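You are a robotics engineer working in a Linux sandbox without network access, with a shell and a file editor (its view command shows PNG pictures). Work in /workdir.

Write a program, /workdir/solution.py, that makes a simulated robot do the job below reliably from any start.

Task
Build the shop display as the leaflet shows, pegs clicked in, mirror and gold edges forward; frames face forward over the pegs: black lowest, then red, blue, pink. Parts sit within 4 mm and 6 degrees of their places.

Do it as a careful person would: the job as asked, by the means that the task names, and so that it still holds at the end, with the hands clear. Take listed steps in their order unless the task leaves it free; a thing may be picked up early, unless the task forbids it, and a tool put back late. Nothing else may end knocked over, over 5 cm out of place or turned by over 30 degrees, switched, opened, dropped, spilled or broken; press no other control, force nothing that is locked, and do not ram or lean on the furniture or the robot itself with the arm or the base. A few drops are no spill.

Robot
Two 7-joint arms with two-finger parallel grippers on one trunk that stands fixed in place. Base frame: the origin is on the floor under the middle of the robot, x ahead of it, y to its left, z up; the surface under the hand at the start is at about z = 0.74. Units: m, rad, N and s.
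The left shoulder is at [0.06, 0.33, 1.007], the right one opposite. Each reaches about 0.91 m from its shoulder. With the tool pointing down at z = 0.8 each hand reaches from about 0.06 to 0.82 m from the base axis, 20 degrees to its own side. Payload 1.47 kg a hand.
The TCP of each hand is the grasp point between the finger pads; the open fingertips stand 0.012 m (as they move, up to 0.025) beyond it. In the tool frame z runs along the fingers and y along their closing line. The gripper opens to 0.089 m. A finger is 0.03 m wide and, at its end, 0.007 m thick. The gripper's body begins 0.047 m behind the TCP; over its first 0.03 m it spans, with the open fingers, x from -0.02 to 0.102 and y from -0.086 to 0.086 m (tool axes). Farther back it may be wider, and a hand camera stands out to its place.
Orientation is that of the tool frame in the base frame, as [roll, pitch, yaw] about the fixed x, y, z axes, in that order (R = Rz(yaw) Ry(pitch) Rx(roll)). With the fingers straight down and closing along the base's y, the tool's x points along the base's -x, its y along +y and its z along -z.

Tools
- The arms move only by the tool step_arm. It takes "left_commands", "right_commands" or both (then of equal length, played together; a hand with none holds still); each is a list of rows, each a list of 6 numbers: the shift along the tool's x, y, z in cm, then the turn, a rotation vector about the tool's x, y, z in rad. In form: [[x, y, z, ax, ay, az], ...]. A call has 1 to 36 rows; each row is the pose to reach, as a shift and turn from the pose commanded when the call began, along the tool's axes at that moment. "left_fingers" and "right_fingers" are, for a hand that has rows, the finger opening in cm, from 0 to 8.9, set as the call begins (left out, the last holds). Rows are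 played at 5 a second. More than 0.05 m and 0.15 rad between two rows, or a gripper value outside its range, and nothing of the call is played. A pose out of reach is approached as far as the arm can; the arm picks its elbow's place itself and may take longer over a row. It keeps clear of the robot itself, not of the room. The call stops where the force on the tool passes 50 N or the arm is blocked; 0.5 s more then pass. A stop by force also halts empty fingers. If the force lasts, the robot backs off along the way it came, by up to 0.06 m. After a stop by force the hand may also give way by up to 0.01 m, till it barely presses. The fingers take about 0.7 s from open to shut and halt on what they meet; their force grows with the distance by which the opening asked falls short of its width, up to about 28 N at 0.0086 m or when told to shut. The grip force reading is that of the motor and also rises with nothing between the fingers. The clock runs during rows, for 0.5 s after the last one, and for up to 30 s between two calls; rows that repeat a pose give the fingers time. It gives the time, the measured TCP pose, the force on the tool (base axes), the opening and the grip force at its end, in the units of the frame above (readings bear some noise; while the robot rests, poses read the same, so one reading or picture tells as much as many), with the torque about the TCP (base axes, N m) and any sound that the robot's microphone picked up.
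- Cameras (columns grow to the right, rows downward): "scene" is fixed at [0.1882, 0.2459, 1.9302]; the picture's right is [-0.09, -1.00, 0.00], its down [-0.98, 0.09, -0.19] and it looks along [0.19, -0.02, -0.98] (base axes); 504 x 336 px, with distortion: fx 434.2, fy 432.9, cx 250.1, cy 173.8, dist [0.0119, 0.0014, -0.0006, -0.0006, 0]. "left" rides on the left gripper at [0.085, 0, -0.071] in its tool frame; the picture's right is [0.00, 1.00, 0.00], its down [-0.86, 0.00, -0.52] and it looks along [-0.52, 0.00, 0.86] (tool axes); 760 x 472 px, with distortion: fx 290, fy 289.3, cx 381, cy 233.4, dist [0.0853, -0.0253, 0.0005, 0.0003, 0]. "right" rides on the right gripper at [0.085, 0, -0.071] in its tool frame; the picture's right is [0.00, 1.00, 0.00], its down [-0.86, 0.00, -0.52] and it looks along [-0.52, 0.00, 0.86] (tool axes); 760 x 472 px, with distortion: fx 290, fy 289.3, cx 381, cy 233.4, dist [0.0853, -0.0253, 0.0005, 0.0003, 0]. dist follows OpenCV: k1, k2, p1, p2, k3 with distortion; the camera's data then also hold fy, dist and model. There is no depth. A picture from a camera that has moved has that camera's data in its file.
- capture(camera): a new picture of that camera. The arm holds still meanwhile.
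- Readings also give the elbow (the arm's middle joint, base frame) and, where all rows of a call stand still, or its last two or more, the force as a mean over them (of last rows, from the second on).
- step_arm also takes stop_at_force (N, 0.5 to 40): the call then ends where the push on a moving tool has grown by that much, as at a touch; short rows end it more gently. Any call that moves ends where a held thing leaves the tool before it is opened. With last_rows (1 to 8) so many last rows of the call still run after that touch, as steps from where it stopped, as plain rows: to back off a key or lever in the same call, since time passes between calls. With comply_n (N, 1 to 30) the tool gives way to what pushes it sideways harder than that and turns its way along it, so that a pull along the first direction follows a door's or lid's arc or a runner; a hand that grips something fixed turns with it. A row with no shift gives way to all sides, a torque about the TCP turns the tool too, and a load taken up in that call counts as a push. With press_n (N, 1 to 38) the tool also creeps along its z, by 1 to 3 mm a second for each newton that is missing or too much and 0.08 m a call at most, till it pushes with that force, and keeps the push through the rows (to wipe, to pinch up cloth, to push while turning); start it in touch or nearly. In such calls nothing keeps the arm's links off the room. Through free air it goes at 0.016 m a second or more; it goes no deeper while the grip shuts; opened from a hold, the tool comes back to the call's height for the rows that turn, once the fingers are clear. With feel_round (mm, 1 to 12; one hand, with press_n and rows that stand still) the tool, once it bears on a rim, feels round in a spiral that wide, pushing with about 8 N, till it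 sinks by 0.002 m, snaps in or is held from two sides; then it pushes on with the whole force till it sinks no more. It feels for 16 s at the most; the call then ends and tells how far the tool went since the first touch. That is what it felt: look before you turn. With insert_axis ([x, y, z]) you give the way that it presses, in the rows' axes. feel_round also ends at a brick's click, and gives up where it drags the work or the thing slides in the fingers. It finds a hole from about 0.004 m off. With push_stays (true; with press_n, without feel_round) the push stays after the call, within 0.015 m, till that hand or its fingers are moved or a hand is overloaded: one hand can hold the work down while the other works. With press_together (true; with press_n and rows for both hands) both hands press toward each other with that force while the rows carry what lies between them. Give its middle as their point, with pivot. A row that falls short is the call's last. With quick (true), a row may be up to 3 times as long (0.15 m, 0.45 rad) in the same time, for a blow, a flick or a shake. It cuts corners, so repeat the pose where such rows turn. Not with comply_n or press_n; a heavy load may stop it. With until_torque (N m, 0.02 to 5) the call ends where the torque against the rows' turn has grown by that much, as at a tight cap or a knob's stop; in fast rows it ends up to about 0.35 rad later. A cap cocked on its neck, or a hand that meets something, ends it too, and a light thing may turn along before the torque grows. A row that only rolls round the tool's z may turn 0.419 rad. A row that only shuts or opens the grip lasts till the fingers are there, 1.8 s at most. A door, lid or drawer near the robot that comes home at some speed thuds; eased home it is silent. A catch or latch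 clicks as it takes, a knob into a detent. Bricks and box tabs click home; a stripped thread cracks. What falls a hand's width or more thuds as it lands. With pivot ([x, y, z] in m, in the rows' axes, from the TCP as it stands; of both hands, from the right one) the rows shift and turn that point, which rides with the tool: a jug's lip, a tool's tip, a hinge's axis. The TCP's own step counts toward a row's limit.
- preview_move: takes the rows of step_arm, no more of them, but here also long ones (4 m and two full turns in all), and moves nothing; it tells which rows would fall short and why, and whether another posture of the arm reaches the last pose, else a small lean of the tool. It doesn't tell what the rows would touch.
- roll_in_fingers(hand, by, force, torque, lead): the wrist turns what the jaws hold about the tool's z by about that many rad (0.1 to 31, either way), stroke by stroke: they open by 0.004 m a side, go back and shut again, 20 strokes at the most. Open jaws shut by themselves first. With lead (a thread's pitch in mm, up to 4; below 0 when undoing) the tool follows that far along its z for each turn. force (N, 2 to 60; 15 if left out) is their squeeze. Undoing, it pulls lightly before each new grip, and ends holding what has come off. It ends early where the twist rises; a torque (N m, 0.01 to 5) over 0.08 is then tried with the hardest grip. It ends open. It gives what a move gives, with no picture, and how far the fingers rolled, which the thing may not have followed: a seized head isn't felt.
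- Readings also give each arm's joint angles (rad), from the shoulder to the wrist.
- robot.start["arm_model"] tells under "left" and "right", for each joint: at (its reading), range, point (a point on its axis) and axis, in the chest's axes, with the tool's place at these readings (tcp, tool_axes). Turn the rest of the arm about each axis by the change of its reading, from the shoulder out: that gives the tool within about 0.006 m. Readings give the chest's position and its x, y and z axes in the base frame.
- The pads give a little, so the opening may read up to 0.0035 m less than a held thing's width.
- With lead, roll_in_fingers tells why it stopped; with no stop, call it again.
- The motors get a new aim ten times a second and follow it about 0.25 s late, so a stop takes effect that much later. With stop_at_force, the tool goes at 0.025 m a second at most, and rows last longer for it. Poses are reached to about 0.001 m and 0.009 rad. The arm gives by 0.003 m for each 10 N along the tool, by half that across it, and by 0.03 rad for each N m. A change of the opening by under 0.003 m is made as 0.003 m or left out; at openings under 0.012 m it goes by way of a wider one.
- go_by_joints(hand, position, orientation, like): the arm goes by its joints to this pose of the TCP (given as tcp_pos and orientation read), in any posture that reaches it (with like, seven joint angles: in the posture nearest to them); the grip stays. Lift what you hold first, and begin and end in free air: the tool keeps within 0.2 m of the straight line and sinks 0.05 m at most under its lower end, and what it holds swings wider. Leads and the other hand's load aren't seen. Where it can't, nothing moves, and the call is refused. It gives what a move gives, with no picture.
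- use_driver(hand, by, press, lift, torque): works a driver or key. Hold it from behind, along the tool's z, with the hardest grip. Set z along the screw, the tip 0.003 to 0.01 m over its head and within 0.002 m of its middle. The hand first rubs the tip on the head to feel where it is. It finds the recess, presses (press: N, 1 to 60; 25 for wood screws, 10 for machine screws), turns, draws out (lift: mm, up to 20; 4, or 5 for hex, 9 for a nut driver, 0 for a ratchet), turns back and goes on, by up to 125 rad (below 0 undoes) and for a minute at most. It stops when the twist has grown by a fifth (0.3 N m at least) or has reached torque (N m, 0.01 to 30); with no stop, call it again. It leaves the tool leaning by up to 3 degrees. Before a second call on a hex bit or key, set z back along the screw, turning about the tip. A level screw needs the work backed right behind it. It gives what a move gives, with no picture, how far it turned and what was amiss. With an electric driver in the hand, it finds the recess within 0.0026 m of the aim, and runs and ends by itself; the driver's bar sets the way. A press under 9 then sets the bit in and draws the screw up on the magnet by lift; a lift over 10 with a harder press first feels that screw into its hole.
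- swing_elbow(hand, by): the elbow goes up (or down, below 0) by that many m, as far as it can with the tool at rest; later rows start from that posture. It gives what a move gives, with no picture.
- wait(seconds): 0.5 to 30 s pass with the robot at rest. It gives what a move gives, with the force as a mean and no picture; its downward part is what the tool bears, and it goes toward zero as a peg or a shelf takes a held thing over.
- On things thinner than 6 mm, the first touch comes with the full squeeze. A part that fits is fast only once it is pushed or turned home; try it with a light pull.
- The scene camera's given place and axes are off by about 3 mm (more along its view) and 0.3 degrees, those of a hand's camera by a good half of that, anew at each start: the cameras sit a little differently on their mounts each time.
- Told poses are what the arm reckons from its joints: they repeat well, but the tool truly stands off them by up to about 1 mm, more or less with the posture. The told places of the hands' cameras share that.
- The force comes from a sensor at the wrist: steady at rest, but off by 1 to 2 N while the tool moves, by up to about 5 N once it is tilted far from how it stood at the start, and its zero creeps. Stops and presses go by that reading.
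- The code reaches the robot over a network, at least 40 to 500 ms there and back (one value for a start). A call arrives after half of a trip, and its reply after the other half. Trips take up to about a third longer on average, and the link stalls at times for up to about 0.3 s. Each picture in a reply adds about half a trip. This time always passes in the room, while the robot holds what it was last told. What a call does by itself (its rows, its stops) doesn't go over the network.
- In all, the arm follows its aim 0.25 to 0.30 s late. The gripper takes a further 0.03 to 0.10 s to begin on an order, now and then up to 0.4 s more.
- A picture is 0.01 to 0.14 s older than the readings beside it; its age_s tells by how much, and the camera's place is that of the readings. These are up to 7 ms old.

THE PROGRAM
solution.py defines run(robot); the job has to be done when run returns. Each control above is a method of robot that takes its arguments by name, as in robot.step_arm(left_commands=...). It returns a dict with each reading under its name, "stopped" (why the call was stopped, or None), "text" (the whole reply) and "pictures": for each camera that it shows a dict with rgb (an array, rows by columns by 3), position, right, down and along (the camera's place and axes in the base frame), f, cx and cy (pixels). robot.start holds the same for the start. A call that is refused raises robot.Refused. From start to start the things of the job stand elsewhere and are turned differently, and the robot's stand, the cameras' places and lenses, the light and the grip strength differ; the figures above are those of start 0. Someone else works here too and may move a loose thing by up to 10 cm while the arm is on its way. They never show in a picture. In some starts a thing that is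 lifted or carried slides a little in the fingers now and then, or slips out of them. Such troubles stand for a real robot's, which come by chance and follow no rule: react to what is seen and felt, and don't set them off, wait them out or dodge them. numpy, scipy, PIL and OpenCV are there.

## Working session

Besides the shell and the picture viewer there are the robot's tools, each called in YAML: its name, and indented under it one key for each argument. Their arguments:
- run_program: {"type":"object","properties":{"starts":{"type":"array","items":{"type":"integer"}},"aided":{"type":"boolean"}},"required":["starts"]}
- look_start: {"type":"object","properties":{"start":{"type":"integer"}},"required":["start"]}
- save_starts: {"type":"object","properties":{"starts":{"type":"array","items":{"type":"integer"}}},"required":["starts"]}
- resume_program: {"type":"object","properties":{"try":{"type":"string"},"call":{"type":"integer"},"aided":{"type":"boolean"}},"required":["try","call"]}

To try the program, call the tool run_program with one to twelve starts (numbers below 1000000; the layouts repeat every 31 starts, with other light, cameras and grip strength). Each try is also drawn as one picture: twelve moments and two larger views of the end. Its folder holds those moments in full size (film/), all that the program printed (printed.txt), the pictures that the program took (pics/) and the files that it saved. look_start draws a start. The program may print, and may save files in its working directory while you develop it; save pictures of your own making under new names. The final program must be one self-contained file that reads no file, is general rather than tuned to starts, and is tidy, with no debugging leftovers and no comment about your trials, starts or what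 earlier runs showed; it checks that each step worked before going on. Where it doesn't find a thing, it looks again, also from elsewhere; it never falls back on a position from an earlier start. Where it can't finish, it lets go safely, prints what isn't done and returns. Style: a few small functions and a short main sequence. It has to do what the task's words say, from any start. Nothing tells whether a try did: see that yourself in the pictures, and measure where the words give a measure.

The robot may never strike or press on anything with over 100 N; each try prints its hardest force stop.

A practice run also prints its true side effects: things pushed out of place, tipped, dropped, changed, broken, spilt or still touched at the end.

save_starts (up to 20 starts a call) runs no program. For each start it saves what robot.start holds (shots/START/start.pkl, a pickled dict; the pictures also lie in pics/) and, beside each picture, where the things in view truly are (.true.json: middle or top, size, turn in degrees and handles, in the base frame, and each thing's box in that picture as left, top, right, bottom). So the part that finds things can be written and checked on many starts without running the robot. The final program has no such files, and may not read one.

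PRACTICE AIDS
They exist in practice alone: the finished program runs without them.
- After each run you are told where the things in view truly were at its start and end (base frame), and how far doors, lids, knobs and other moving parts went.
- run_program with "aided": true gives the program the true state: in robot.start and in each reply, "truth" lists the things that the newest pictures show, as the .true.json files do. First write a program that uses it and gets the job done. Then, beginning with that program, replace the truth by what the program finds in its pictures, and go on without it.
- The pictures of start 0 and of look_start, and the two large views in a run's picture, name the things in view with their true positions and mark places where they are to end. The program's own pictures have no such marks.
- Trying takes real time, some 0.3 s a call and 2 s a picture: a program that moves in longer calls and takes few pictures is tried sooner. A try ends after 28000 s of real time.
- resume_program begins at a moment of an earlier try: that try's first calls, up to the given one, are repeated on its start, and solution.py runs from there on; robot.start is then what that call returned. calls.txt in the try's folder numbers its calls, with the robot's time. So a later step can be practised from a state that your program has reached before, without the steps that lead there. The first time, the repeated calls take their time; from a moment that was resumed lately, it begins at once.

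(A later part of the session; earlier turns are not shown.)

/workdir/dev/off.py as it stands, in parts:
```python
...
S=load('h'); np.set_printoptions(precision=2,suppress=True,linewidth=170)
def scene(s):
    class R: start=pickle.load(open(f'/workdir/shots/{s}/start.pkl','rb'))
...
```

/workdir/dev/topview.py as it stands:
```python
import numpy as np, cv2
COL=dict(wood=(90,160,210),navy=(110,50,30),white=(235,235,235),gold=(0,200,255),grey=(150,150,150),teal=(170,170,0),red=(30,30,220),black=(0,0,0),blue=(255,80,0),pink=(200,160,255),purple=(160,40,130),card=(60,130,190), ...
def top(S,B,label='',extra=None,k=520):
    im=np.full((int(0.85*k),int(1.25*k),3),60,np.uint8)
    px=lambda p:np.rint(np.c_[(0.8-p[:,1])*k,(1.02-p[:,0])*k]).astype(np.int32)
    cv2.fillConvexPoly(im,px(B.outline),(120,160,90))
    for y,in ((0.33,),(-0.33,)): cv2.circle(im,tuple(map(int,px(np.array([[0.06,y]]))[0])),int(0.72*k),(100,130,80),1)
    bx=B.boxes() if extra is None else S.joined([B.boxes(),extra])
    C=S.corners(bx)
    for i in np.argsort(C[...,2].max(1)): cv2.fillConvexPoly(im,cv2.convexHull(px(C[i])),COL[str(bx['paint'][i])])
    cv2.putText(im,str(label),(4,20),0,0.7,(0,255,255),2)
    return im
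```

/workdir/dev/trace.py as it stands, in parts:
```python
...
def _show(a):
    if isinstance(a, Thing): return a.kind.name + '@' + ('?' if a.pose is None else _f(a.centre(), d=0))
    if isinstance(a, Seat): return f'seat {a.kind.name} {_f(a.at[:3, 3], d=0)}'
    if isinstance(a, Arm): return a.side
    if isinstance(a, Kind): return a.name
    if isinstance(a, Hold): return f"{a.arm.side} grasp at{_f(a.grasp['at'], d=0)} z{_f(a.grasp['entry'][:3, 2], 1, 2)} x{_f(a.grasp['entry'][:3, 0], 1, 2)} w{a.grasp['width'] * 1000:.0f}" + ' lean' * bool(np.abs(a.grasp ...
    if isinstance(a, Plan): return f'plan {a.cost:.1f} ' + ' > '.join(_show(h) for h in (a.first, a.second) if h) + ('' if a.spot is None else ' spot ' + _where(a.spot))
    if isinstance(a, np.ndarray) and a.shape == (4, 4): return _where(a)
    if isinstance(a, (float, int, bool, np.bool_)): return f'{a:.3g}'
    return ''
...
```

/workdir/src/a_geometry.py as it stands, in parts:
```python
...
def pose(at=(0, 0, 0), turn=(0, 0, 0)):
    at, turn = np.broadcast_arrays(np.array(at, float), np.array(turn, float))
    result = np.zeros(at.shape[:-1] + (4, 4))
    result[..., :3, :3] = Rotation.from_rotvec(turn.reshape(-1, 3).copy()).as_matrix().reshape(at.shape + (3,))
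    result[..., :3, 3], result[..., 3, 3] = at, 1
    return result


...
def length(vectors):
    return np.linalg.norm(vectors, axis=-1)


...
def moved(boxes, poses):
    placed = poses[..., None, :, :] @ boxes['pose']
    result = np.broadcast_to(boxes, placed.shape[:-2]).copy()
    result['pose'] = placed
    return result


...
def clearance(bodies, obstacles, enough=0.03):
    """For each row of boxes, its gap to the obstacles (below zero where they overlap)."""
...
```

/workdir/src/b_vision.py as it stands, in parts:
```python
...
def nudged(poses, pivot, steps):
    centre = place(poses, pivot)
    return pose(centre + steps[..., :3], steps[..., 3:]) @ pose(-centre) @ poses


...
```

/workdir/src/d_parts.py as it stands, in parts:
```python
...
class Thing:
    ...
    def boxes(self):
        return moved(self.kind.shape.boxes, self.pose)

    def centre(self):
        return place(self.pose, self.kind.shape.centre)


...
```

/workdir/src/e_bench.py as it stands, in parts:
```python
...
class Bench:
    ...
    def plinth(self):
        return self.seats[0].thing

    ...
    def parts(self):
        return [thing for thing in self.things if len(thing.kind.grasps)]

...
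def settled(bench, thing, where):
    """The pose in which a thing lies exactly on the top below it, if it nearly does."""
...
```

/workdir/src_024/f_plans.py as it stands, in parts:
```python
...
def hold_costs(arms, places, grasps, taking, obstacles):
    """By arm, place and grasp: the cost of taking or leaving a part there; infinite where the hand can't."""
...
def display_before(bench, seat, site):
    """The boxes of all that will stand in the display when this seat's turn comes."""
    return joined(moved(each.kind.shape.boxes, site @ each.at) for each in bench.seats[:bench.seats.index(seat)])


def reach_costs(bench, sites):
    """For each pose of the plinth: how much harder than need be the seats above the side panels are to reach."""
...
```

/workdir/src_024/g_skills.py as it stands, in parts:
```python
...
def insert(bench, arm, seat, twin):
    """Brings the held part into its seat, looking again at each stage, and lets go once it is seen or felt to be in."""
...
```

```bash
cd /workdir && for s in 0 2 3 4 7 10 11 13 14 15 20 30; do echo "== $s"; python dev/lg.py 024_$s | awk '/ bring seat .* frame/{on=1} /inspect/{on=0} on' | awk '/best_plan/{sub(/.*= plan/,"plan"); p=$0} /let_go/{print "   ", last, "|", substr(p,1,150)} /misfit/{ if (prev ~ /moved/ && insr) print "  ->", $0; last=$0; sub(/^[0-9]+ +/,"",last)} /sits_right/{insr=1} /bring/{insr=0} {prev=$0}' | sed -E 's/ +/ /g; s/ x\([^)]*\)//g; s/= [01] \([^)]*\) yaw [-0-9.]+ tilt [0-9.]+//; s/grasp at//g; s/misfit //' | cut -c1-170; done
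```

```text
== 0
 0.53 (0.5 0 1.6) (0.8 -0.2 0.5) | plan 1.1 left (54 4 24) z(-0.57 0.00 -0.82) w16
 -> 414 1.31 (3.5 2.4 0.3) (0 0.1 -2.1)  | e-t (1.1 0.1 0.9) yaw -92.0 tilt 0
 -> 418 1.35 (3.8 1.9 0.5) (-0.3 0 -2.3)  | e-t (1.6 -0.1 0.9) yaw -92.0 tilt 0
 0.46 (-0.7 0.5 1.2) (0 0 0.1) | plan -0.7 right (54 4 24) z(-0.57 0.00 -0.82) w16
 -> 437 0.27 (0.4 0.2 0.7) (0.2 0.1 0.2)  | e-t (0 0.4 1.0) yaw -90 tilt 0
 0.40 (0.1 -0.1 1.3) (0.4 0.4 0.2) | plan -0.4 right (54 4 24) z(-0.77 0.00 -0.64) w16
 -> 455 0.30 (0.6 0 0.8) (0 0.3 0.5)  | e-t (0.8 0.1 1.0) yaw -90 tilt 0
 0.25 (-0.3 0.4 0.6) (0.2 0 -0.1) | plan -1.2 right (54 4 24) z(-0.57 0.00 -0.82) w16
 -> 473 0.28 (0.1 0.3 0.8) (0 0 0.1)  | e-t (0.8 0.6 1.3) yaw -90 tilt 0
 0.12 (-0.2 0.1 0.3) (0.1 0.4 0.2) | plan 4.3 right (64 4 24) z(-0.97 0.00 -0.26) w14
 -> 492 0.23 (-0.3 0.1 0.7) (-0.1 0.4 0.3)  | e-t (0.8 0 1.0) yaw -90 tilt 0
== 2
 0.22 (-0.3 0.5 0.4) (0.1 -0.1 -0.1) | plan -0.8 right (54 4 24) z(-0.57 0.00 -0.82) w16
 -> 392 0.23 (-0.3 0.6 0.3) (0.2 -0.2 -0.1)  | e-t (0.4 1.2 0.2) yaw -90 tilt 0
 0.14 (0 0.1 0.4) (-0.4 0.2 0.0) | plan -0.1 left (54 4 24) z(-0.57 0.00 -0.82) w16
 -> 412 0.13 (0.1 0.4 0.0) (-0.6 0.1 0.1)  | e-t (1.8 0.1 0.2) yaw -90 tilt 0
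 0.27 (0.1 0.7 0.6) (0.4 0 0.1) | plan -1.2 right (54 4 24) z(-0.57 0.00 -0.82) w16
 -> 431 0.30 (0.2 0.7 0.6) (0.4 -0.2 0.2)  | e-t (-0.2 1.4 0.3) yaw -90 tilt 0
 0.20 (0.1 0.3 0.5) (0.2 0.1 0.0) | plan 4.3 right (64 4 24) z(-0.97 0.00 -0.26) w14
 -> 451 0.24 (-0.7 0.2 0.3) (-0.3 -0.3 -0.2)  | e-t (0.6 0.5 0.3) yaw -90 tilt 0
== 3
 0.29 (0 0.1 0.9) (0.7 0.2 -0.2) | plan -1.0 right (54 4 24) z(-0.57 0.00 -0.82) w16
 -> 430 0.38 (0.2 0.3 1.2) (0 0.3 -0.4)  | e-t (1.1 -0.5 1.9) yaw -93.0 tilt 0
 0.17 (-0.2 0.5 0.1) (-0.6 0 0.2) | plan -1.2 right (54 4 24) z(-0.57 0.00 -0.82) w16
 -> 450 0.63 (1.8 0.8 0.3) (-0.8 0.2 0)  | e-t (1.4 -0.5 1.1) yaw -93.0 tilt 0
 0.36 (-0.2 0.3 1.1) (0.1 0.2 0) | plan 7.3 right (36 5 28) z(-0.50 0.37 -0.78) w18 lean
 -> 473 0.36 (-0.6 0.5 0.8) (0 0.4 -0.9)  | e-t (1.0 -0.2 1.9) yaw -94.0 tilt 0
 0.13 (-0.3 0.2 0) (0.3 0.2 -0.1) | plan 3.3 right (64 4 24) z(-0.97 0.00 -0.26) w14
 -> 490 0.43 (-0.8 0.4 1.1) (0.3 0.2 -0.2)  | e-t (1.2 -0.4 1.7) yaw -93.0 tilt 0
== 4
 0.38 (0.3 -0.2 1.2) (0.4 0.2 0.0) | plan -1.0 left (54 4 24) z(-0.57 0.00 -0.82) w16
 -> 424 0.25 (-0.6 0.3 0.5) (-0.1 0.2 0)  | e-t (-1.6 0.6 0.5) yaw 91.0 tilt 0
 0.23 (-0.1 0 0.7) (0.2 0.3 -0.2) | plan -0.2 left (54 4 24) z(-0.57 0.00 -0.82) w16
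 -> 443 0.52 (1.5 0.2 0.6) (-0.1 0.1 -0.4)  | e-t (-0.3 -0.4 0.5) yaw 91.0 tilt 0
 0.24 (0.8 -0.1 -0.1) (0 0.1 0.1) | plan 2.4 right (32 6 30) z(0.37 0.00 -0.93) w19
 -> 467 1.27 (-4.1 0.1 0) (-0.3 -0.2 1.3)  | e-t (-1.4 0 0.3) yaw 93.0 tilt 0
 -> 471 1.25 (-3.9 -0.3 0.7) (-0.5 -0.1 1.3)  | e-t (-1.0 0 0.9) yaw 93.0 tilt 0
 0.38 (-0.5 0.3 1.1) (0.5 0.2 -0.2) | plan 0.2 left (54 4 24) z(-0.57 0.00 -0.82) w16
 -> 489 0.30 (-0.6 -0.1 0.7) (0.3 -0.1 0)  | e-t (-1.1 0.5 1.0) yaw 91.0 tilt 0
 0.30 (-0.6 -0.1 0.7) (0.3 -0.1 0)  | e-t (-1.1 0.5 1.0) yaw 91.0 tilt 0 | plan 7.6 right (54 4 24) z(-0.57 0.00 -0.82) w16 spot (503 -264 740) yaw 95.1 tilt 0 cpu 2.2
 0.28 (0.1 0.2 0.9) (0.1 0.4 -0.6) | plan 6.2 left (64 4 24) z(-0.97 0.00 -0.26) w14
 -> 529 1.04 (-3.2 0.4 0.7) (-0.1 0.2 -0.6)  | e-t (-0.3 -0.4 0.9) yaw 91.0 tilt 0
 -> 533 1.04 (-3.2 0.7 0.5) (-0.4 -0.1 -0.7)  | e-t (-0.6 -0.1 0.6) yaw 91.0 tilt 0
 1.04 (-3.2 0.7 0.5) (-0.4 -0.1 -0.7)  | e-t (-0.6 -0.1 0.6) yaw 91.0 tilt 0 | plan 22.5 left (36 5 28) z(-0.50 0.61 -0.61) w18 lean spot (596 -60 740) yaw -156.2 tilt 0 
 0.81 (-0.4 0.1 2.6) (0.1 0.4 0) | plan 5.8 left (64 4 24) z(-0.97 0.00 -0.26) w14
 -> 573 1.02 (-3.2 0.1 0.8) (0.2 0.3 0.1)  | e-t (-0.8 -0.1 0.9) yaw 92.0 tilt 0
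 -> 577 0.97 (-3.1 0.1 0.6) (-0.1 0.4 0.3)  | e-t (-0.5 0 0.7) yaw 92.0 tilt 0
== 7
 0.40 (0 -0.3 1.2) (0.7 -0.2 -0.1) | plan 3.4 right (0 7 30) z(0.71 0.00 -0.71) w24
 -> 551 0.10 (-0.3 0 0.0) (0.1 0 0.3)  | e-t (-1.7 1.0 0) yaw 86.0 tilt 0
 0.34 (-1.0 -0.1 0.4) (0.1 -0.2 -0.3) | plan 2.4 left (32 6 30) z(0.37 0.00 -0.93) w19
 -> 571 0.71 (-2.0 -0.2 1.0) (0.3 -0.3 -0.3)  | e-t (-1.5 0.3 0.9) yaw 85.0 tilt 0
 0.36 (0.6 0.2 1.0) (0.4 0.1 0) | plan 2.8 right (32 6 30) z(0.37 0.00 -0.93) w19
 -> 590 0.36 (-0.7 0.5 0.8) (-0.1 -0.1 -0.3)  | e-t (-2.1 -0.3 0.6) yaw 85.0 tilt 0
 0.36 (-0.7 0.5 0.8) (-0.1 -0.1 -0.3)  | e-t (-2.1 -0.3 0.6) yaw 85.0 tilt 0 | plan 8.6 right (54 4 24) z(-0.57 0.00 -0.82) w16 spot (586 -218 740) yaw -170.1 tilt 0 cpu 
 0.23 (0.5 -0.3 0.4) (0.1 0.2 -0.4) | plan 3.3 left (64 4 24) z(-0.97 0.00 -0.26) w14
 -> 625 0.93 (-2.8 -0.3 0.9) (-0.1 0.3 -0.5)  | e-t (-0.8 -0.1 1.1) yaw 85.0 tilt 0
== 10
 0.31 (-0.3 0.8 0.5) (0.4 0.3 0.4) | plan -1.2 right (54 4 24) z(-0.57 0.00 -0.82) w16
 -> 390 0.37 (0.6 0.9 0.6) (-0.7 0 0.1)  | e-t (1.1 -0.2 1.0) yaw -84.0 tilt 0
 0.47 (0.2 0.5 1.4) (-0.2 -0.1 0.0) | plan -0.6 left (54 4 24) z(-0.57 0.00 -0.82) w16
 -> 411 0.27 (-0.1 0.9 -0.1) (0.1 0.1 0.2)  | e-t (2.1 -0.4 -0.5) yaw -84.0 tilt 0
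 0.33 (-0.3 0.4 1.0) (0 0.2 0) | plan -0.4 right (54 4 24) z(-0.77 0.00 -0.64) w16
 -> 431 0.18 (-0.2 0.3 0.5) (-0.1 0.1 -0.5)  | e-t (0.7 0.7 0.6) yaw -84.0 tilt 0
 0.18 (-0.2 0.3 0.5) (-0.1 0.1 -0.5)  | e-t (0.7 0.7 0.6) yaw -84.0 tilt 0 | plan 8.3 right (54 4 24) z(-0.57 0.00 -0.82) w16 spot (676 -154 740) yaw -91.9 tilt 0 cpu 2.8
 0.13 (-0.4 0 0.2) (-0.1 0 -0.3) | plan 4.4 right (64 4 24) z(-0.97 0.00 -0.26) w14
 -> 467 0.29 (-0.2 -0.1 0.9) (-0.4 0.3 -0.4)  | e-t (0.6 0.2 1.1) yaw -84.0 tilt 0
== 11
 0.26 (-0.4 0.6 0.5) (1.0 0 -0.3) | plan -1.2 right (54 4 24) z(-0.57 0.00 -0.82) w16
 -> 345 0.60 (-1.0 0.3 1.6) (0.3 0.2 -0.3)  | e-t (1.4 0.1 2.7) yaw -90 tilt 0
 0.53 (-0.7 -0.5 1.5) (-0.2 0.5 0.6) | plan -1.1 right (54 4 24) z(-0.57 0.00 -0.82) w16
 -> 368 0.70 (0.6 -1.9 1.0) (0.2 0.4 0.6)  | e-t (2.1 -0.2 2.4) yaw -90 tilt 0
 0.22 (-0.7 0 0.2) (0 0.1 -0.2) | plan -1.1 right (54 4 24) z(-0.57 0.00 -0.82) w16
 -> 391 0.17 (0.2 0 0.5) (-0.1 0.3 0.1)  | e-t (1.2 -0.3 2.3) yaw -90 tilt 0
 0.80 (-0.3 0.4 2.5) (0.3 0.1 0.5) | plan 3.3 right (64 4 24) z(-0.97 0.00 -0.26) w14
 -> 409 0.28 (-0.2 0.3 0.8) (0.6 0.5 0.7)  | e-t (1.8 -0.7 1.4) yaw -90 tilt 0
== 13
 0.34 (-0.1 -0.7 0.9) (0.1 0 0.0) | plan -1.2 right (54 4 24) z(-0.57 0.00 -0.82) w16
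 -> 425 0.23 (-0.4 -0.4 0.5) (-0.1 0 0.1)  | e-t (1.8 -0.6 0.5) yaw -90 tilt 0
 0.35 (0 0.4 1.0) (1.1 0.1 -0.2) | plan -1.2 right (54 4 24) z(-0.57 0.00 -0.82) w16
 -> 445 0.40 (0.6 1.0 0.6) (-0.4 0.1 -1.3)  | e-t (0.7 -1.3 0.8) yaw -91.0 tilt 0
 0.20 (0.1 0.1 0.6) (0 0 0.1) | plan -1.2 right (54 4 24) z(-0.57 0.00 -0.82) w16
 -> 463 0.28 (0.6 0.6 0.3) (-0.2 -0.1 0.3)  | e-t (1.4 -1.6 0) yaw -90 tilt 0
 0.16 (0.1 0.4 -0.2) (0.2 -0.1 -0.2) | plan 3.3 right (64 4 24) z(-0.97 0.00 -0.26) w14
 -> 481 0.45 (1.1 0.9 -0.1) (-0.1 -0.1 -0.6)  | e-t (1.4 -1.6 -0.2) yaw -90 tilt 0
== 14
 0.85 (-0.3 0.5 2.7) (-1.5 0 0.9) | plan 10.1 right (36 5 28) z(-0.50 0.37 -0.78) w18 lean
 -> 449 1.02 (1.3 2.8 1.0) (-1.4 -0.3 -3.0)  | e-t (0.9 -1.2 0.8) yaw -94.0 tilt 0
 -> 453 1.18 (-0.8 3.7 0.0) (-1.1 -0.1 -3.1)  | e-t (1.2 0.7 0.3) yaw -94.0 tilt 0
== 15
 0.31 (-0.1 -0.1 1.0) (0.7 0.1 -0.4) | plan -0.1 left (54 4 24) z(-0.57 0.00 -0.82) w16
 -> 373 0.35 (-0.6 0.1 0.9) (-0.1 0.4 -0.6)  | e-t (1.6 0.1 0.9) yaw -90 tilt 0
 0.41 (-0.3 -0.1 1.3) (0 0.2 -0.3) | plan 0.6 right (54 4 24) z(-0.77 0.00 -0.64) w16
 -> 395 0.28 (-0.6 0 0.7) (0 0.1 -0.4)  | e-t (0.8 0.1 0.6) yaw -89.0 tilt 0
 0.10 (-0.1 -0.3 -0.1) (0.2 -0.2 -0.1) | plan 4.4 left (0 7 30) z(0.71 0.00 -0.71) w24
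 -> 415 0.51 (-1.4 -0.6 0.5) (0.2 -0.1 0.4)  | e-t (1.4 -0.2 0.4) yaw -89.0 tilt 0
 0.38 (0 1.0 0.7) (0.9 0.3 0.1) | plan 4.8 right (64 4 24) z(-0.97 0.00 -0.26) w14
 -> 433 0.34 (-0.4 0.9 0.5) (0.7 0.3 0)  | e-t (1.2 -0.5 0.6) yaw -89.0 tilt 0
== 20
 0.17 (-0.4 0.3 -0.2) (0.2 0 -0.1) | plan -1.2 right (54 4 24) z(-0.57 0.00 -0.82) w16
 -> 445 0.91 (2.9 0.5 -0.1) (0.2 0.1 -0.5)  | e-t (1.3 0.4 -0.4) yaw -92.0 tilt 0
 0.34 (0.3 0.7 0.7) (0.4 0.1 -0.3) | plan -1.2 right (54 4 24) z(-0.57 0.00 -0.82) w16
 -> 463 0.29 (-0.2 0.9 0.1) (-0.2 -0.1 -0.3)  | e-t (1.3 0.2 -0.1) yaw -91.0 tilt 0
 0.31 (0.1 0.7 0.7) (0 0.1 -0.3) | plan -0.5 right (54 4 24) z(-0.57 0.00 -0.82) w16
 -> 481 0.42 (0.1 1.4 0.1) (0.3 -0.3 -0.1)  | e-t (1.5 0.9 -0.3) yaw -91.0 tilt 0
 0.28 (-0.3 0.3 0.8) (0.6 0.4 0.0) | plan 3.6 right (64 4 24) z(-0.97 0.00 -0.26) w14
 -> 500 0.42 (-0.9 0.9 0.4) (0.2 0.1 -0.7)  | e-t (2.0 0.2 0.3) yaw -92.0 tilt 0
== 30
 0.25 (-0.1 0.8 0.1) (0.4 0 -0.3) | plan -1.2 left (54 4 24) z(-0.57 0.00 -0.82) w16
 -> 378 0.33 (-0.2 1.0 0.0) (0.2 0 -0.4)  | e-t (1.6 0.9 -0.2) yaw -92.0 tilt 0
 0.45 (-0.5 -0.5 1.2) (-0.1 0.3 0.1) | plan 1.7 right (64 4 24) z(-0.88 0.00 -0.47) w14
 -> 397 0.41 (-0.9 -0.6 0.7) (-0.2 -0.1 0.1)  | e-t (0.9 0.1 0.7) yaw -92.0 tilt 0
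 0.33 (0.1 1.0 0.2) (0.1 0.2 -0.2) | plan -1.2 right (54 4 24) z(-0.57 0.00 -0.82) w16
 -> 420 0.34 (-0.1 1.0 0.5) (0.4 0.2 0.3)  | e-t (0.1 -1.2 1.0) yaw -92.0 tilt 0
 0.27 (0.3 0 0.8) (-0.4 0.3 0.1) | plan 4.5 right (64 4 24) z(-0.97 0.00 -0.26) w14
 -> 439 0.40 (0.8 -0.7 0.7) (0.1 0.2 0.5)  | e-t (1.5 -1.0 0.9) yaw -92.0 tilt 0
```

```bash
cd /workdir && f(){ python dev/lg.py $1 $2 $3 | grep -vE "park|fit share 0.[5-9].* = \(" | sed -E 's/ +/ /g' | cut -c1-190; echo; }; f 024_4 518 529; f 024_4 456 467; f 024_0 403 414
```

```text
518 step l n=6 -> (492.0 -192.9 813.8) F(2.1 -0.6 -0.8) w13.6
518 insert left seat pink frame (0 64 131) 
518 move left (401 309 947) yaw -88.5 tilt 105.0 step l n=24 -> (400.3 309.1 947.0) F(1.7 -0.9 -0.9) w13.2 
519 track_held left
520 fit share 0.64 of 214 moved (1.1 -0.1 0.1) (0 -0.9 1.4)
520 fit share 0.66 of 224 moved (1.1 -2.0 -0.1) (0.1 -0.7 1.3) = (408 239 913) yaw 92.8 tilt 1.0 | e-t (-0.4 2.4 -0.1) yaw 92.0 tilt 1
520 track plinth@(470 240 750) 0.004 0.64 of 116 moved (-0.4 -0.3 -0.4) (0 0 0.0) = (470 240 740) yaw 91.5 tilt 0 | e-t (0.7 0.6 -0.4) yaw 91.0 tilt 0
520 misfit 13.11 (0.5 -1.2 41.9) (-1.0 -0.1 1.3)
521 step l n=6 saf=5 -> (401.0 308.4 925.7) F(1.8 -1.0 -0.8) w13.2
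521 track_held left 0
522 fit share 0.66 of 217 moved (-0.1 -0.1 0.1) (0 -0.1 -0.1)
522 fit share 0.68 of 226 moved (-0.1 -1.4 0.3) (0 0.1 -0.3) = (406 238 892) yaw 91.7 tilt 0.1 | e-t (-1.2 2.6 -0.1) yaw 91.0 tilt 0
522 track plinth@(470 240 750) 0.004 0.57 of 121 moved (-0.1 -0.1 -0.4) (0 0 0.0) = (470 240 740) yaw 91.5 tilt 0 | e-t (0.6 0.6 -0.4) yaw 91.0 tilt 0
522 misfit 6.58 (-0.2 -0.4 21.1) (0 0.1 0.2)
522 work_in left pink frame (401 309 905) yaw -86.1 tilt 105.0 0.0018
523 step l n=20 saf=3.5 -> (401.2 308.3 905.2) F(1.7 -0.3 0.9) M(-0.24 0.06 -0.27) w13.2 STOP20 touch = 1
523 track_held left 0
524 fit share 0.68 of 224 moved (0 -0.1 0.1) (0 0.1 -0.2)
524 fit share 0.69 of 230 moved (0 -1.3 0.8) (0 0.1 -0.4) = (406 237 872) yaw 91.0 tilt 0.4 | e-t (-0.6 2.3 -0.1) yaw 91.0 tilt 0
524 track plinth@(470 240 750) 0.004 0.59 of 124 moved (0.3 -0.7 -0.2) (0 0 0) = (470 239 740) yaw 91.5 tilt 0 | e-t (0.9 -0.1 -0.2) yaw 91.0 tilt 0
524 fit share 0.46 of 66 moved (-0.1 0.2 -0.1) (0 0 0) = (406 237 871) yaw 91.5 tilt 0.0
524 misfit 0.28 (0.1 0.2 0.9) (0.1 0.4 -0.6)
524 let_go left step l n=2 fingers=2.0 -> (401.2 308.3 905.1) F(1.6 -0.7 -0.7) w19.6 step l n=5 -> (401.9 309.2 954.6) F(1.8 -0.8 -1.0) w19.6 = (406 237 871) yaw 91.5 tilt 0.0
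527 confirm seat pink frame (0 64 131) pink frame@(397 237 895)
527 look_at 0.224
527 move left (456 225 1023) yaw -34.2 tilt 157.9 step l n=21 -> (456.3 224.6 1022.4) F(0.5 0.4 -0.3) w19.6 
529 sits_right seat pink frame (0 64 131) pink frame@(397 237 895)
529 track plinth@(470 239 750) 0.004 0.68 of 275 moved (0.1 0.8 -0.1) (0 0 0.0) = (470 240 740) yaw 91.6 tilt 0 | e-t (1.0 0.7 -0.1) yaw 91.0 tilt 0
529 0.65 of 605 moved (0.3 -2.6 0) (0.2 -0.2 0.0)
529 misfit 1.04 (-3.2 0.4 0.7) (-0.1 0.2 -0.6) = 0 (406 235 872) yaw 91.0 tilt 0.2 | e-t (-0.3 -0.4 0.9) yaw 91.0 tilt 0
529 look_at 0.224
529 move left (454 256 1023) yaw -38.8 tilt 157.4

456 0.36 of 457 moved (0.3 3.2 -0.7) (-0.1 -3.1 2.1)
456 move left (300 620 1120) yaw 117.5 tilt 180.0 step l n=12 -> (300.1 620.4 1119.9) F(0.2 0 -0.3) w23.5 = (456 241 888) yaw 93.9 tilt 2.8 | e-t (-2.1 5.7 0.4) yaw 95.0 tilt 1
457 track plinth@(470 239 750) 0.004 0.61 of 307 moved (0 0 0.5) (0 0 0.1) = (470 239 741) yaw 91.5 tilt 0 | e-t (1.1 0.2 0.5) yaw 91.0 tilt 0
457 misfit 13.79 (1.4 1.9 44.1) (-2.8 0 2.3)
458 step r n=8 saf=5 -> (451.6 261.3 907.1) F(-0.6 -0.1 -0.8) w20.0
458 track_held right 0
459 fit share 0.40 of 283 moved (-0.3 -0.1 -0.4) (0 0.1 0.2)
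459 fit share 0.41 of 279 moved (-0.3 1.4 -1.5) (0.5 -0.1 0.3) = (456 239 864) yaw 91.9 tilt 0.2 | e-t (-2.6 6.1 0.2) yaw 93.0 tilt 2
459 track plinth@(470 239 751) 0.004 0.60 of 96 moved (-0.6 1.0 0.0) (0 0 0.1) = (470 240 740) yaw 91.6 tilt 0 | e-t (0.5 1.3 0.0) yaw 91.0 tilt 0
459 fit share 0.42 of 32 moved (-0.4 0 0.0) (0 0 0) = (455 240 843) yaw 91.6 tilt 0.0
459 misfit 6.51 (-0.8 -0.5 20.8) (0.2 -0.1 0.3)
459 work_in right blue frame (451 262 886) yaw -92.0 tilt 157.7 0.0018
460 step r n=20 saf=3.5 -> (451.2 262.2 886.5) F(-0.4 0.3 2.6) w20.0 = 1
460 track_held right 0
461 fit share 0.35 of 282 moved (0 0 -0.6) (0 -0.1 -0.2)
461 fit share 0.37 of 294 moved (0.2 4.0 -1.2) (-0.6 0 0.0) = (456 240 843) yaw 91.7 tilt 0.1 | e-t (-1.9 5.9 -1.0) yaw 93.0 tilt 2
461 track plinth@(470 240 750) 0.004 0.49 of 81 moved (-0.3 -0.6 -0.1) (0 0 0) = (469 240 740) yaw 91.6 tilt 0 | e-t (0.3 0.7 -0.1) yaw 91.0 tilt 0
461 fit share 0.34 of 34 moved (-0.1 -0.2 0) (0 0 0) = (455 239 843) yaw 91.6 tilt 0.0
461 misfit 0.24 (0.8 -0.1 -0.1) (0 0.1 0.1)
461 let_go right step r n=2 fingers=2.7 -> (451.4 262.2 884.3) F(-0.6 -0.2 -0.5) w26.4 step r n=5 -> (453.4 261.2 934.6) F(-0.7 0.2 -0.8) w26.4 = (455 239 843) yaw 91.6 tilt 0.0
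464 confirm seat blue frame (0 14 103) blue frame@(446 240 866)
464 look_at 0.224
464 move right (300 -620 1120) yaw -154.2 tilt 180.0 step r n=29 -> (307.3 -621.9 1116.1) F(-0.9 -0.1 -0.7) w26.4 
465 move left (495 259 998) yaw 28.5 tilt 161.4 step l n=16 -> (495.1 257.7 997.8) F(0.4 0 -0.5) w23.5 
467 sits_right seat blue frame (0 14 103) blue frame@(446 240 866)
467 track plinth@(469 240 750) 0.004 0.66 of 324 moved (0.5 0 0.1) (0 0 -0.1) = (470 240 740) yaw 91.5 tilt 0 | e-t (0.8 0.7 0.1) yaw 91.0 tilt 0
467 0.63 of 622 moved (0.5 -5.0 0.2) (0.3 -0.3 1.0)
467 misfit 1.27 (-4.1 0.1 0) (-0.3 -0.2 1.3) = 0 (456 235 843) yaw 92.7 tilt 0.4 | e-t (-1.4 0 0.3) yaw 93.0 tilt 0
467 look_at 0.224
467 move left (507 253 996) yaw -14.9 tilt 157.6

403 step l n=7 -> (430.6 138.8 871.3) F(0.1 0.7 -0.8) w16.4 
403 move left (429 142 873) yaw -93.8 tilt 145.0 step l n=3 -> (428.7 141.6 872.8) F(-0.1 0.7 -0.8) w16.4
404 track_held left
405 fit share 0.49 of 129 moved (-1.0 0.1 0.0) (-0.1 -1.0 0.9)
405 fit share 0.54 of 138 moved (-1.5 3.3 -1.3) (-0.7 -1.5 1.6)
405 look_at 0.224
405 TROUBLE no place to look from = (424 203 827) yaw -88.0 tilt 1.4 | e-t (-0.6 3.2 -0.6) yaw -90 tilt 1
405 track plinth@(512 201 750) 0.004 0.61 of 214 moved (0.9 0.1 -0.5) (0 0 -0.4) = (513 201 740) yaw -90.3 tilt 0 | e-t (-0.5 0.7 -0.5) yaw -90 tilt 0
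405 misfit 12.74 (-2.5 -2.5 40.6) (1.2 -0.7 2.2)
406 step l n=7 saf=5 -> (428.9 139.4 852.7) F(-0.1 0.5 -0.6) w16.4
406 track_held left 0
407 fit share 0.54 of 137 moved (-0.1 0 0) (0 0.1 0.1)
407 fit share 0.54 of 137 moved (-0.1 0.4 -0.5) (-0.4 0.3 0.1) = (426 201 808) yaw -90.2 tilt 0.1 | e-t (-0.4 3.3 -0.1) yaw -92.0 tilt 1
407 track plinth@(513 201 750) 0.004 0.60 of 197 moved (-0.3 0 -0.3) (0 0 0.0) = (512 201 740) yaw -90.3 tilt 0 | e-t (-0.6 0.8 -0.3) yaw -90 tilt 0
407 misfit 6.50 (-0.4 -0.1 20.8) (0.1 -0.1 0)
407 work_in left black frame (429 139 832) yaw -96.8 tilt 144.3 0.003
408 step l n=20 saf=3.5 -> (429.6 138.5 833.1) F(0 0.5 0.0) M(02 02 01) w16.4 STOP20 touch = 1
408 track_held left 0
409 fit share 0.46 of 129 moved (-0.5 0.1 0.1) (-0.1 -0.7 0.4)
409 fit share 0.46 of 129 moved (0.5 2.1 -1.7) (0.1 -0.4 -0.5) = (427 200 788) yaw -89.8 tilt 0.8 | e-t (-1.2 3.5 0.4) yaw -93.0 tilt 1
409 track plinth@(512 201 750) 0.004 0.55 of 131 moved (0.3 0 -0.4) (0 0 -0.1) = (513 201 740) yaw -90.3 tilt 0.1 | e-t (-0.3 0.8 -0.4) yaw -90 tilt 0
409 misfit 0.53 (0.5 0 1.6) (0.8 -0.2 0.5)
409 let_go left step l n=2 fingers=2.3 -> (429.6 138.5 833.1) F(0 0.5 -0.5) w23.1 step l n=5 -> (430.8 138.2 883.6) F(0 0.4 -0.5) w23.1 = (426 201 787) yaw -90.3 tilt 0.1
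412 confirm seat black frame (0 -86 47) black frame@(435 200 811)
412 look_at 0.224
412 move left (334 128 889) yaw 141.7 tilt 124.0 step l n=21 -> (333.6 128.0 888.7) F(0 0.6 -0.2) w23.1 
414 sits_right seat black frame (0 -86 47) black frame@(435 200 811)
414 track plinth@(513 201 750) 0.004 0.57 of 480 moved (-0.2 -0.8 0.1) (0 0 0.1) = (513 200 740) yaw -90.3 tilt 0 | e-t (-0.4 0.1 0.1) yaw -90 tilt 0
414 0.47 of 570 moved (2.3 -3.7 -0.5) (0.2 0.8 -2.6)
414 misfit 1.31 (3.5 2.4 0.3) (0 0.1 -2.1) = 0 (429 197 788) yaw -92.3 tilt 0.1 | e-t (1.1 0.1 0.9) yaw -92.0 tilt 0
414 look_at 0.224
414 move left (405 211 954) yaw -167.4 tilt 171.9
```

```bash
cd /workdir && export OMP_NUM_THREADS=1 && for d in runs/02[14]_start*; do s=${d#runs/}; s=${s/_start/_}; python dev/lg.py $s | awk -v s=$s '/bring seat/{k=$4" "$5} /track_held/{th=1;n=0} th&&/look_at/{as=1} as&&/ of [0-9]+ moved/&&!/fit share/{m=$0} as&&/e-t/{sub(/.*\| /,""); sub(/^[0-9]+ +/,"",m); if(k~/frame/)print s,k,m,$0; as=0;th=0} /track plinth|misfit/{th=0}' ; done | cut -c1-150; python dev/lg.py 024_4 446 457 | sed -E 's/ +/ /g' | cut -c1-190;  python dev/rp.py 024_4 456.0
```

```text
021_0 red frame 0.64 of 571 moved (-3.2 1.1 -0.8) (0.8 5.0 3.0) e-t (1.1 -0.3 0.9) yaw -87.0 tilt 5
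024_0 black frame 0.26 of 378 moved (-2.2 -0.2 -4.0) (-0.7 3.7 0.7) e-t (4.2 9.3 12.9) yaw -84.0 tilt 18
024_0 black frame 0.59 of 365 moved (-2.3 -2.8 -2.0) (0 -0.4 3.7) e-t (1.0 -0.4 1.1) yaw -87.0 tilt 1
024_0 black frame 0.59 of 365 moved (-2.3 -2.8 -2.0) (0 -0.4 3.7) e-t (-0.6 3.2 -0.6) yaw -90 tilt 1
024_10 pink frame 0.51 of 460 moved (-0.7 0.8 1.0) (-0.1 -2.1 0.4) e-t (1.3 0.5 0.7) yaw -92.0 tilt 1 step r n=8 saf=3 -> (679.2 -214.7 788.7) F(-1.3 
024_11 red frame 0.52 of 473 moved (0.8 -1.9 0.6) (0.2 -1.5 -0.7) e-t (2.1 1.6 0.9) yaw -91.0 tilt 2
024_11 blue frame 0.44 of 438 moved (-0.5 1.4 0.7) (-1.7 -1.2 0.7) e-t (2.3 1.1 -0.8) yaw -88.0 tilt 1
024_14 black frame 0.48 of 375 moved (-6.0 0 -2.2) (-5.0 15.4 8.1) e-t (1.8 -2.7 -5.0) yaw -84.0 tilt 21
024_3 blue frame 0.48 of 420 moved (-5.2 -0.5 2.2) (1.8 17.1 6.4) e-t (0.8 0.3 -0.1) yaw -86.0 tilt 19
024_30 blue frame 0.56 of 433 moved (-1.2 0.6 0.6) (0.8 0.5 1.6) e-t (1.3 -0.6 -0.2) yaw -90 tilt 1
024_4 black frame 0.58 of 615 moved (2.9 -5.6 -0.6) (1.9 -0.4 3.4) e-t (-1.3 1.2 -0.1) yaw 94.0 tilt 2
024_4 blue frame 0.36 of 457 moved (0.3 3.2 -0.7) (-0.1 -3.1 2.1) e-t (-2.1 5.7 0.4) yaw 95.0 tilt 1
024_4 pink frame 0.34 of 457 moved (4.2 6.3 4.3) (16.4 1.2 7.5) e-t (4.6 -1.6 1.8) yaw -150 tilt 26 step l n=21 saf=3 -> (556.1 -73.2 796.5) F(0.4 0.3
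024_4 pink frame 0.67 of 551 moved (2.8 -4.8 1.0) (1.4 -1.8 2.5) e-t (-1.2 1.9 1.7) yaw 94.0 tilt 3
024_7 pink frame 0.65 of 533 moved (3.0 -3.4 -0.3) (-1.0 -1.9 3.3) e-t (-1.5 2.6 1.4) yaw 89.0 tilt 2
446 step r n=19 -> (667.8 -121.9 831.8) F(-1.0 -0.1 -0.3) w19.6 
447 step r n=2 fingers=2.9 -> (667.8 -122.0 831.8) F(-1.1 -0.1 -0.4) w28.4
448 track blue frame@(677 -100 763) 0.63 of 218 moved (-0.6 -1.0 0.1) (0 0 0.0) = (667 -101 740) yaw -92.7 tilt 0.1 | e-t (1.0 -0.8 0.1) yaw -92.0 tilt 0
449 step r n=12 saf=6 -> (671.6 -126.2 782.2) F(-0.7 0 -0.5) w28.4
450 track blue frame@(677 -101 763) 0.33 of 276 moved (0.4 0.4 0.3) (0 0 0.2) = (668 -100 740) yaw -92.5 tilt 0 | e-t (1.4 -0.4 0.5) yaw -92.0 tilt 0
450 close_on right blue frame@(677 -101 763) step r n=2 fingers=0 -> (671.6 -126.3 782.4) F(-0.8 -0.1 -0.6) w20.0 step r n=6 -> (671.1 -126.7 822.7) F(-0.8 -0.1 -0.4) w20.0
452 insert right seat blue frame (0 14 103) 
452 park left
452 move right (450 264 927) yaw -88.6 tilt 158.0 step r n=30 -> (448.0 262.8 930.8) F(-0.7 -0.4 -0.5) w20 
453 track_held right
454 fit share 0.40 of 275 moved (-0.1 0.1 -0.5) (0.1 -3.3 2.4)
454 fit share 0.41 of 278 moved (0 2.7 -1.1) (0.1 -3.3 2.3)
454 look_at 0.224
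454 move left (433 327 1095) yaw 84.4 tilt 160.4 step l n=12 -> (432.6 325.8 1094.8) F(0 0.2 -0.9) w23.5 
456 0.36 of 457 moved (0.3 3.2 -0.7) (-0.1 -3.1 2.1)
456 park left
456 move left (300 620 1120) yaw 117.5 tilt 180.0 step l n=12 -> (300.1 620.4 1119.9) F(0.2 0 -0.3) w23.5 = (456 241 888) yaw 93.9 tilt 2.8 | e-t (-2.1 5.7 0.4) yaw 95.0 tilt 1
457 track plinth@(470 239 750) 0.004 0.61 of 307 moved (0 0 0.5) (0 0 0.1) = (470 239 741) yaw 91.5 tilt 0 | e-t (1.1 0.2 0.5) yaw 91.0 tilt 0
457 fit share 0.52 of 109 moved (0 0.3 0.2) (0 0 0) = (456 239 844) yaw 91.5 tilt 0.0
457 misfit 13.79 (1.4 1.9 44.1) (-2.8 0 2.3)
```

View /workdir/view/a.png

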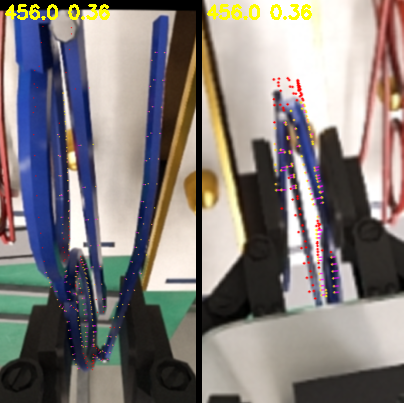

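```bash
cd /workdir && export OMP_NUM_THREADS=1 && cat dev/off.py | head -40; cat dev/both.sh; ls view/sv*.pkl; cat > /tmp/l16.py <<'EOF'
import sys; sys.path.insert(0,'/workdir/dev')
from off import *
from topview import top
B=scene(16); print(B.plinth.pose[:3,3])
for t in B.things: print(t.kind.name,(t.centre()*1000).round(), f'{np.degrees(np.arctan2(t.pose[1,0],t.pose[0,0])):.0f}')
cv2.imwrite('view/a.png',top(S,B,k=700))
EOF
python /tmp/l16.py
```

```text
# offline planner test with perfect perception
import sys; sys.path.insert(0,'/workdir')
from dv import *; from truth import things; import time,pickle
S=load('h'); np.set_printoptions(precision=2,suppress=True,linewidth=170)
def scene(s):
    class R: start=pickle.load(open(f'/workdir/shots/{s}/start.pkl','rb'))
    B=S.Bench(R); B.outline,L=pickle.load(open(f'/workdir/view/sv{s}.pkl','rb'))
    kinds={**S.KINDS,**{k.name:k for g in S.STOCK for k,_ in g}}
    B.things=[S.Thing(kinds[n],p,l) for n,p,l in L]; B.seats[0].thing=next(t for t in B.things if t.kind.name=='plinth')
    TT=[true_pose(S,t) for t in things(s)]
    for t in B.things:
        if t.lost:
            key=[k for k in('header','frame','peg') if k in t.kind.name]
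            for kk,_,T in TT:
                if [kk]==key and min(np.linalg.norm(o.centre()-S.place(T,t.kind.shape.centre)) for o in B.things if not o.lost and key[0] in o.kind.name or o is B.things[0])>0.016:
                    t.pose=S.settled(B,t,T); t.lost=False; break
    for a in B.arms: a.aim=a.pose=a.rest(); a.joints=a.chain.solve(a.aim[None])[0][0]
    return B
def desc(t,p):
    g=p.first.grasp; z=(t.pose@g['entry'])[2,2]
    return f"{p.first.arm.side[0]}{'~' if abs(g['entry']-g['tool']).max()>1e-6 else ''}{np.degrees(np.arccos(np.clip(-z,-1,1))):.0f}"+('A' if p.spot is not None else 'H' if p.second else '')+f":{p.cost:.0f}"
if __name__=='__main__':
  for s in map(int,sys.argv[1:]):
    B=scene(s); line=f'{s:2d}'; t0=time.time()
    for seat in B.seats[1:]:
        C=sorted([t for t in B.loose() if t.kind is seat.kind],key=lambda t:(t.lost,t.pose[0,3])); out=''
        st=S.Seating(B,seat,B.boxes(*C)); t=C[0]
        for k in range(3):
            for t in C:
                p=S.Plan() if t.lost else S.best_plan(B,t,st)
                if p.first: break
            else:
                t=C[0]; free=np.isfinite(S.pick_costs(B,t,S.box('grey',1,1,1))).any()
                out+='?' if t.lost else 'SEAT!' if np.isinf(st.costs).all() else 'PLAN!' if np.isfinite(S.pick_costs(B,t,B.boxes(t))).any() else 'BLOCK!' if free else 'FAR!'; break
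            out+=desc(t,p)+'>'*(p.spot is not None)
            if p.spot is None: break
            t.pose=p.spot; C=[t]
        seat.thing=t; t.lost=False; B.note(B.plinth,B.plinth.pose); line+=f' {seat.kind.name[:2].upper()} {out}'
    print(line,f'{time.time()-t0:.0f}s',flush=True)
#!/bin/bash
# both.sh script starts...
s=$1; shift; a=(); b=(); k=0
for x in "$@"; do if ((k++%2)); then b+=($x); else a+=($x); fi; done
export OMP_NUM_THREADS=1
python $s ${a[@]} > /tmp/s0.txt 2>&1 & python $s ${b[@]} > /tmp/s1.txt 2>&1; wait; cat /tmp/s0.txt /tmp/s1.txt
view/sv0.pkl
view/sv1.pkl
view/sv10.pkl
view/sv11.pkl
view/sv12.pkl
view/sv13.pkl
view/sv14.pkl
view/sv15.pkl
view/sv16.pkl
view/sv17.pkl
view/sv18.pkl
view/sv19.pkl
view/sv2.pkl
view/sv20.pkl
view/sv21.pkl
view/sv22.pkl
view/sv23.pkl
view/sv24.pkl
view/sv25.pkl
view/sv26.pkl
view/sv27.pkl
view/sv28.pkl
view/sv29.pkl
view/sv3.pkl
view/sv30.pkl
view/sv4.pkl
view/sv5.pkl
view/sv6.pkl
view/sv7.pkl
view/sv8.pkl
view/sv9.pkl
[0.73 0.16 0.74]
plinth [725. 165. 750.] -92
mirror rack [650. -24. 749.] -0
mirror [701.  13. 800.] -0
name plate [700. -59. 763.] -0
panel rack [665. 329. 748.] -91
side panel [665. 353. 819.] -91
side panel [665. 305. 819.] -91
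rails [709. 540. 746.] -64
shelf [604. 488. 754.] -64
shelf [674. 523. 754.] -64
shelf [744. 558. 755.] -64
shelf [814. 592. 755.] -64
leaflet [1017.  508.  871.] -95
dish [535. 237. 747.] 169
carton [1039. -376.  785.] -93
header [700. -23. 766.] 180
black frame [ 631. -111.  763.] -0
red frame [ 527. -182.  763.] -97
blue frame [ 824. -200.  763.] -62
pink frame [ 683. -218.  763.] -91
peg [506. 156. 746.] -131
peg [ 560. -164.  746.] 25
peg [ 451. -165.  746.] 51
peg [ 560. -211.  746.] 92
```

View /workdir/view/a.png

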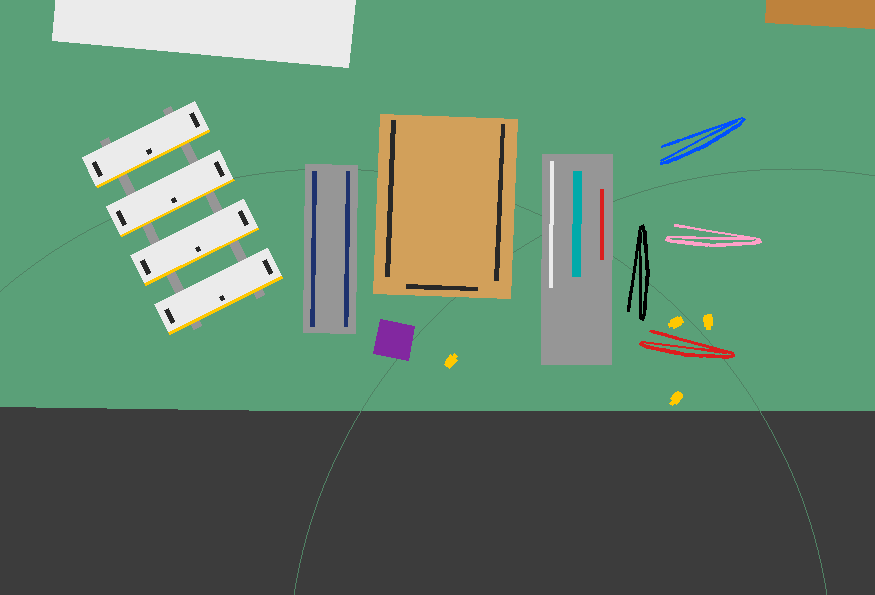

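```bash
cd /workdir && export OMP_NUM_THREADS=1 && cat > /tmp/l16.py <<'EOF'
import sys; sys.path.insert(0,'/workdir/dev')
from off import *
B=scene(16); here=B.plinth.pose
d=np.array([0,0.015,0.03,0.045,0.06,0.075,0.09,0.105]); sites=S.pose(np.outer(-d,S.X))@here
fix=B.boxes(B.plinth,*B.parts())
print(d*1000)
for seat in B.seats[1:]:
    g=seat.kind.grasps; g=g[S.clearance(S.moved(g['leaving'],seat.at),S.display_before(B,seat,np.eye(4)),S.MM)>0.5*S.MM]
    c=S.hold_costs(B.arms,sites@seat.at,g,False,fix).min((0,2))-g['cost'].min(); print(f'{seat.kind.name:12s}',c)
dish=[t for t in B.things if t.kind.name=='dish'][0]
print([round(S.clearance(S.moved(B.plinth.kind.hull,s)[None],dish.boxes(),0.1)[0]*1000) for s in sites])
for s in range(31):
    b=scene(s); print(s,(b.plinth.pose[:2,3]*1000).round(),end='; ')
EOF
python /tmp/l16.py
```

```text
[  0.  15.  30.  45.  60.  75.  90. 105.]
side panel   [0.15 0.15 0.15 0.16 0.15 0.15 0.15 0.15]
side panel   [0.15 0.19 0.24 0.28 0.33 0.37 0.41 0.45]
shelf        [0. 0. 0. 0. 0. 0. 0. 0.]
shelf        [0. 0. 0. 0. 0. 0. 0. 0.]
shelf        [0.86 0.18 0.02 0.   0.   0.   0.   0.  ]
shelf        [ inf  inf 3.18 1.46 0.68 0.15 0.   0.  ]
peg          [0. 0. 0. 0. 0. 0. 0. 0.]
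peg          [0. 0. 0. 0. 0. 0. 0. 0.]
peg          [1.22 0.36 0.   0.   0.   0.   0.   0.  ]
peg          [ inf  inf  inf  inf 1.12 0.31 0.   0.  ]
mirror       [ inf  inf  inf  inf  inf 3.09 2.05 1.16]
header       [ inf  inf  inf  inf  inf  inf 4.36 1.89]
name plate   [0. 0. 0. 0. 0. 0. 0. 0.]
black frame  [0. 0. 0. 0. 0. 0. 0. 0.]
red frame    [0.34 0.   0.   0.   0.   0.   0.   0.  ]
blue frame   [1.83 1.17 0.61 0.39 0.11 0.   0.   0.  ]
pink frame   [ inf  inf 1.76 0.76 0.14 0.   0.   0.  ]
[36, 21, 6, -9, -15, -15, -15, -15]
0 [512. 200.]; 1 [478. 132.]; 2 [463. 250.]; 3 [710. 147.]; 4 [470. 241.]; 5 [582. 202.]; 6 [413. 199.]; 7 [725.  81.]; 8 [638. 109.]; 9 [502. 213.]; 10 [605. 258.]; 11 [562. 151.]; 12 [651. 299.]; 13 [663. 133.]; 14 [663. 249.]; 15 [659. 302.]; 16 [725. 165.]; 17 [463. 149.]; 18 [561. 300.]; 19 [597.  88.]; 20 [637. 283.]; 21 [463. 151.]; 22 [457. 129.]; 23 [613. 175.]; 24 [480. 294.]; 25 [563. 250.]; 26 [563. 249.]; 27 [517. 202.]; 28 [488. 184.]; 29 [563. 199.]; 30 [500. 254.]; 
```

```bash
cd /workdir && export OMP_NUM_THREADS=1 && cat > /tmp/l16.py <<'EOF'
import sys; sys.path.insert(0,'/workdir/dev')
from off import *
B=scene(16); here=S.settled(B,B.plinth,B.plinth.pose); R=S.RANDOM
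dish=[t for t in B.things if t.kind.name=='dish'][0]
count=6000
steps=R.uniform((-0.16,-0.08,0,0,0,-0.35),(-0.08,0.08,0,0,0,0.35),(count,6))
ways=S.nudged(here,np.zeros(3),steps[:,None]*np.linspace(0.2,1,5)[:,None]); sweeps=S.moved(B.plinth.kind.hull,ways)[...,0]
free=S.clearance(sweeps,B.boxes(B.plinth,dish,*B.parts()))>0.006; print(free.sum())
st=R.uniform((-.045,-.045,0,0,0,-.35),(.045,.045,0,0,0,.35),(3000,6)); st=st[S.length(st[:,:2])<0.045]
spots=S.nudged(dish.pose,np.zeros(3),st); ok=S.clearance(S.moved(dish.kind.hull,spots),B.boxes(dish,*B.parts()))>0.004; st,spots=st[ok],spots[ok]
res=[]
for k in np.flatnonzero(free)[:150]:
    g=S.clearance(S.moved(dish.kind.hull,spots),sweeps[k])>0.004
    if g.any():
        j=np.flatnonzero(g)[S.length(st[g,:2]).argmin()]; res.append((k,j))
print(len(res))
if res:
    c=S.reach_costs(B,ways[[k for k,j in res],-1])
    for (k,j),cc in zip(res,c): print((steps[k,:2]*1000).round(),round(np.degrees(steps[k,5])),'dish',(st[j,:2]*1000).round(),round(np.degrees(st[j,5])),round(cc,1))
EOF
python /tmp/l16.py | head -30
```

```text
924
11
[-95. -22.] 7 dish [-19.  37.] 17 1.7
[-99. -11.] 11 dish [-19.  37.] 17 2.1
[-114.   -8.] 15 dish [-25.  36.] 15 1.8
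[-84. -24.] 3 dish [-23.  34.] 15 4.6
[-85. -21.] 3 dish [-19.  37.] 17 4.5
[-113.  -10.] 13 dish [-25.  36.] 15 1.5
[-95. -30.] 2 dish [-24.  35.] 6 3.4
[-85. -30.] 3 dish [-19.  30.] 14 4.4
[-90. -16.] 10 dish [-31.  27.] 20 2.6
[-89.   1.] -10 dish [-44.   3.] 0 3.4
[-104.   -7.] 13 dish [-19.  37.] 17 2.4
```

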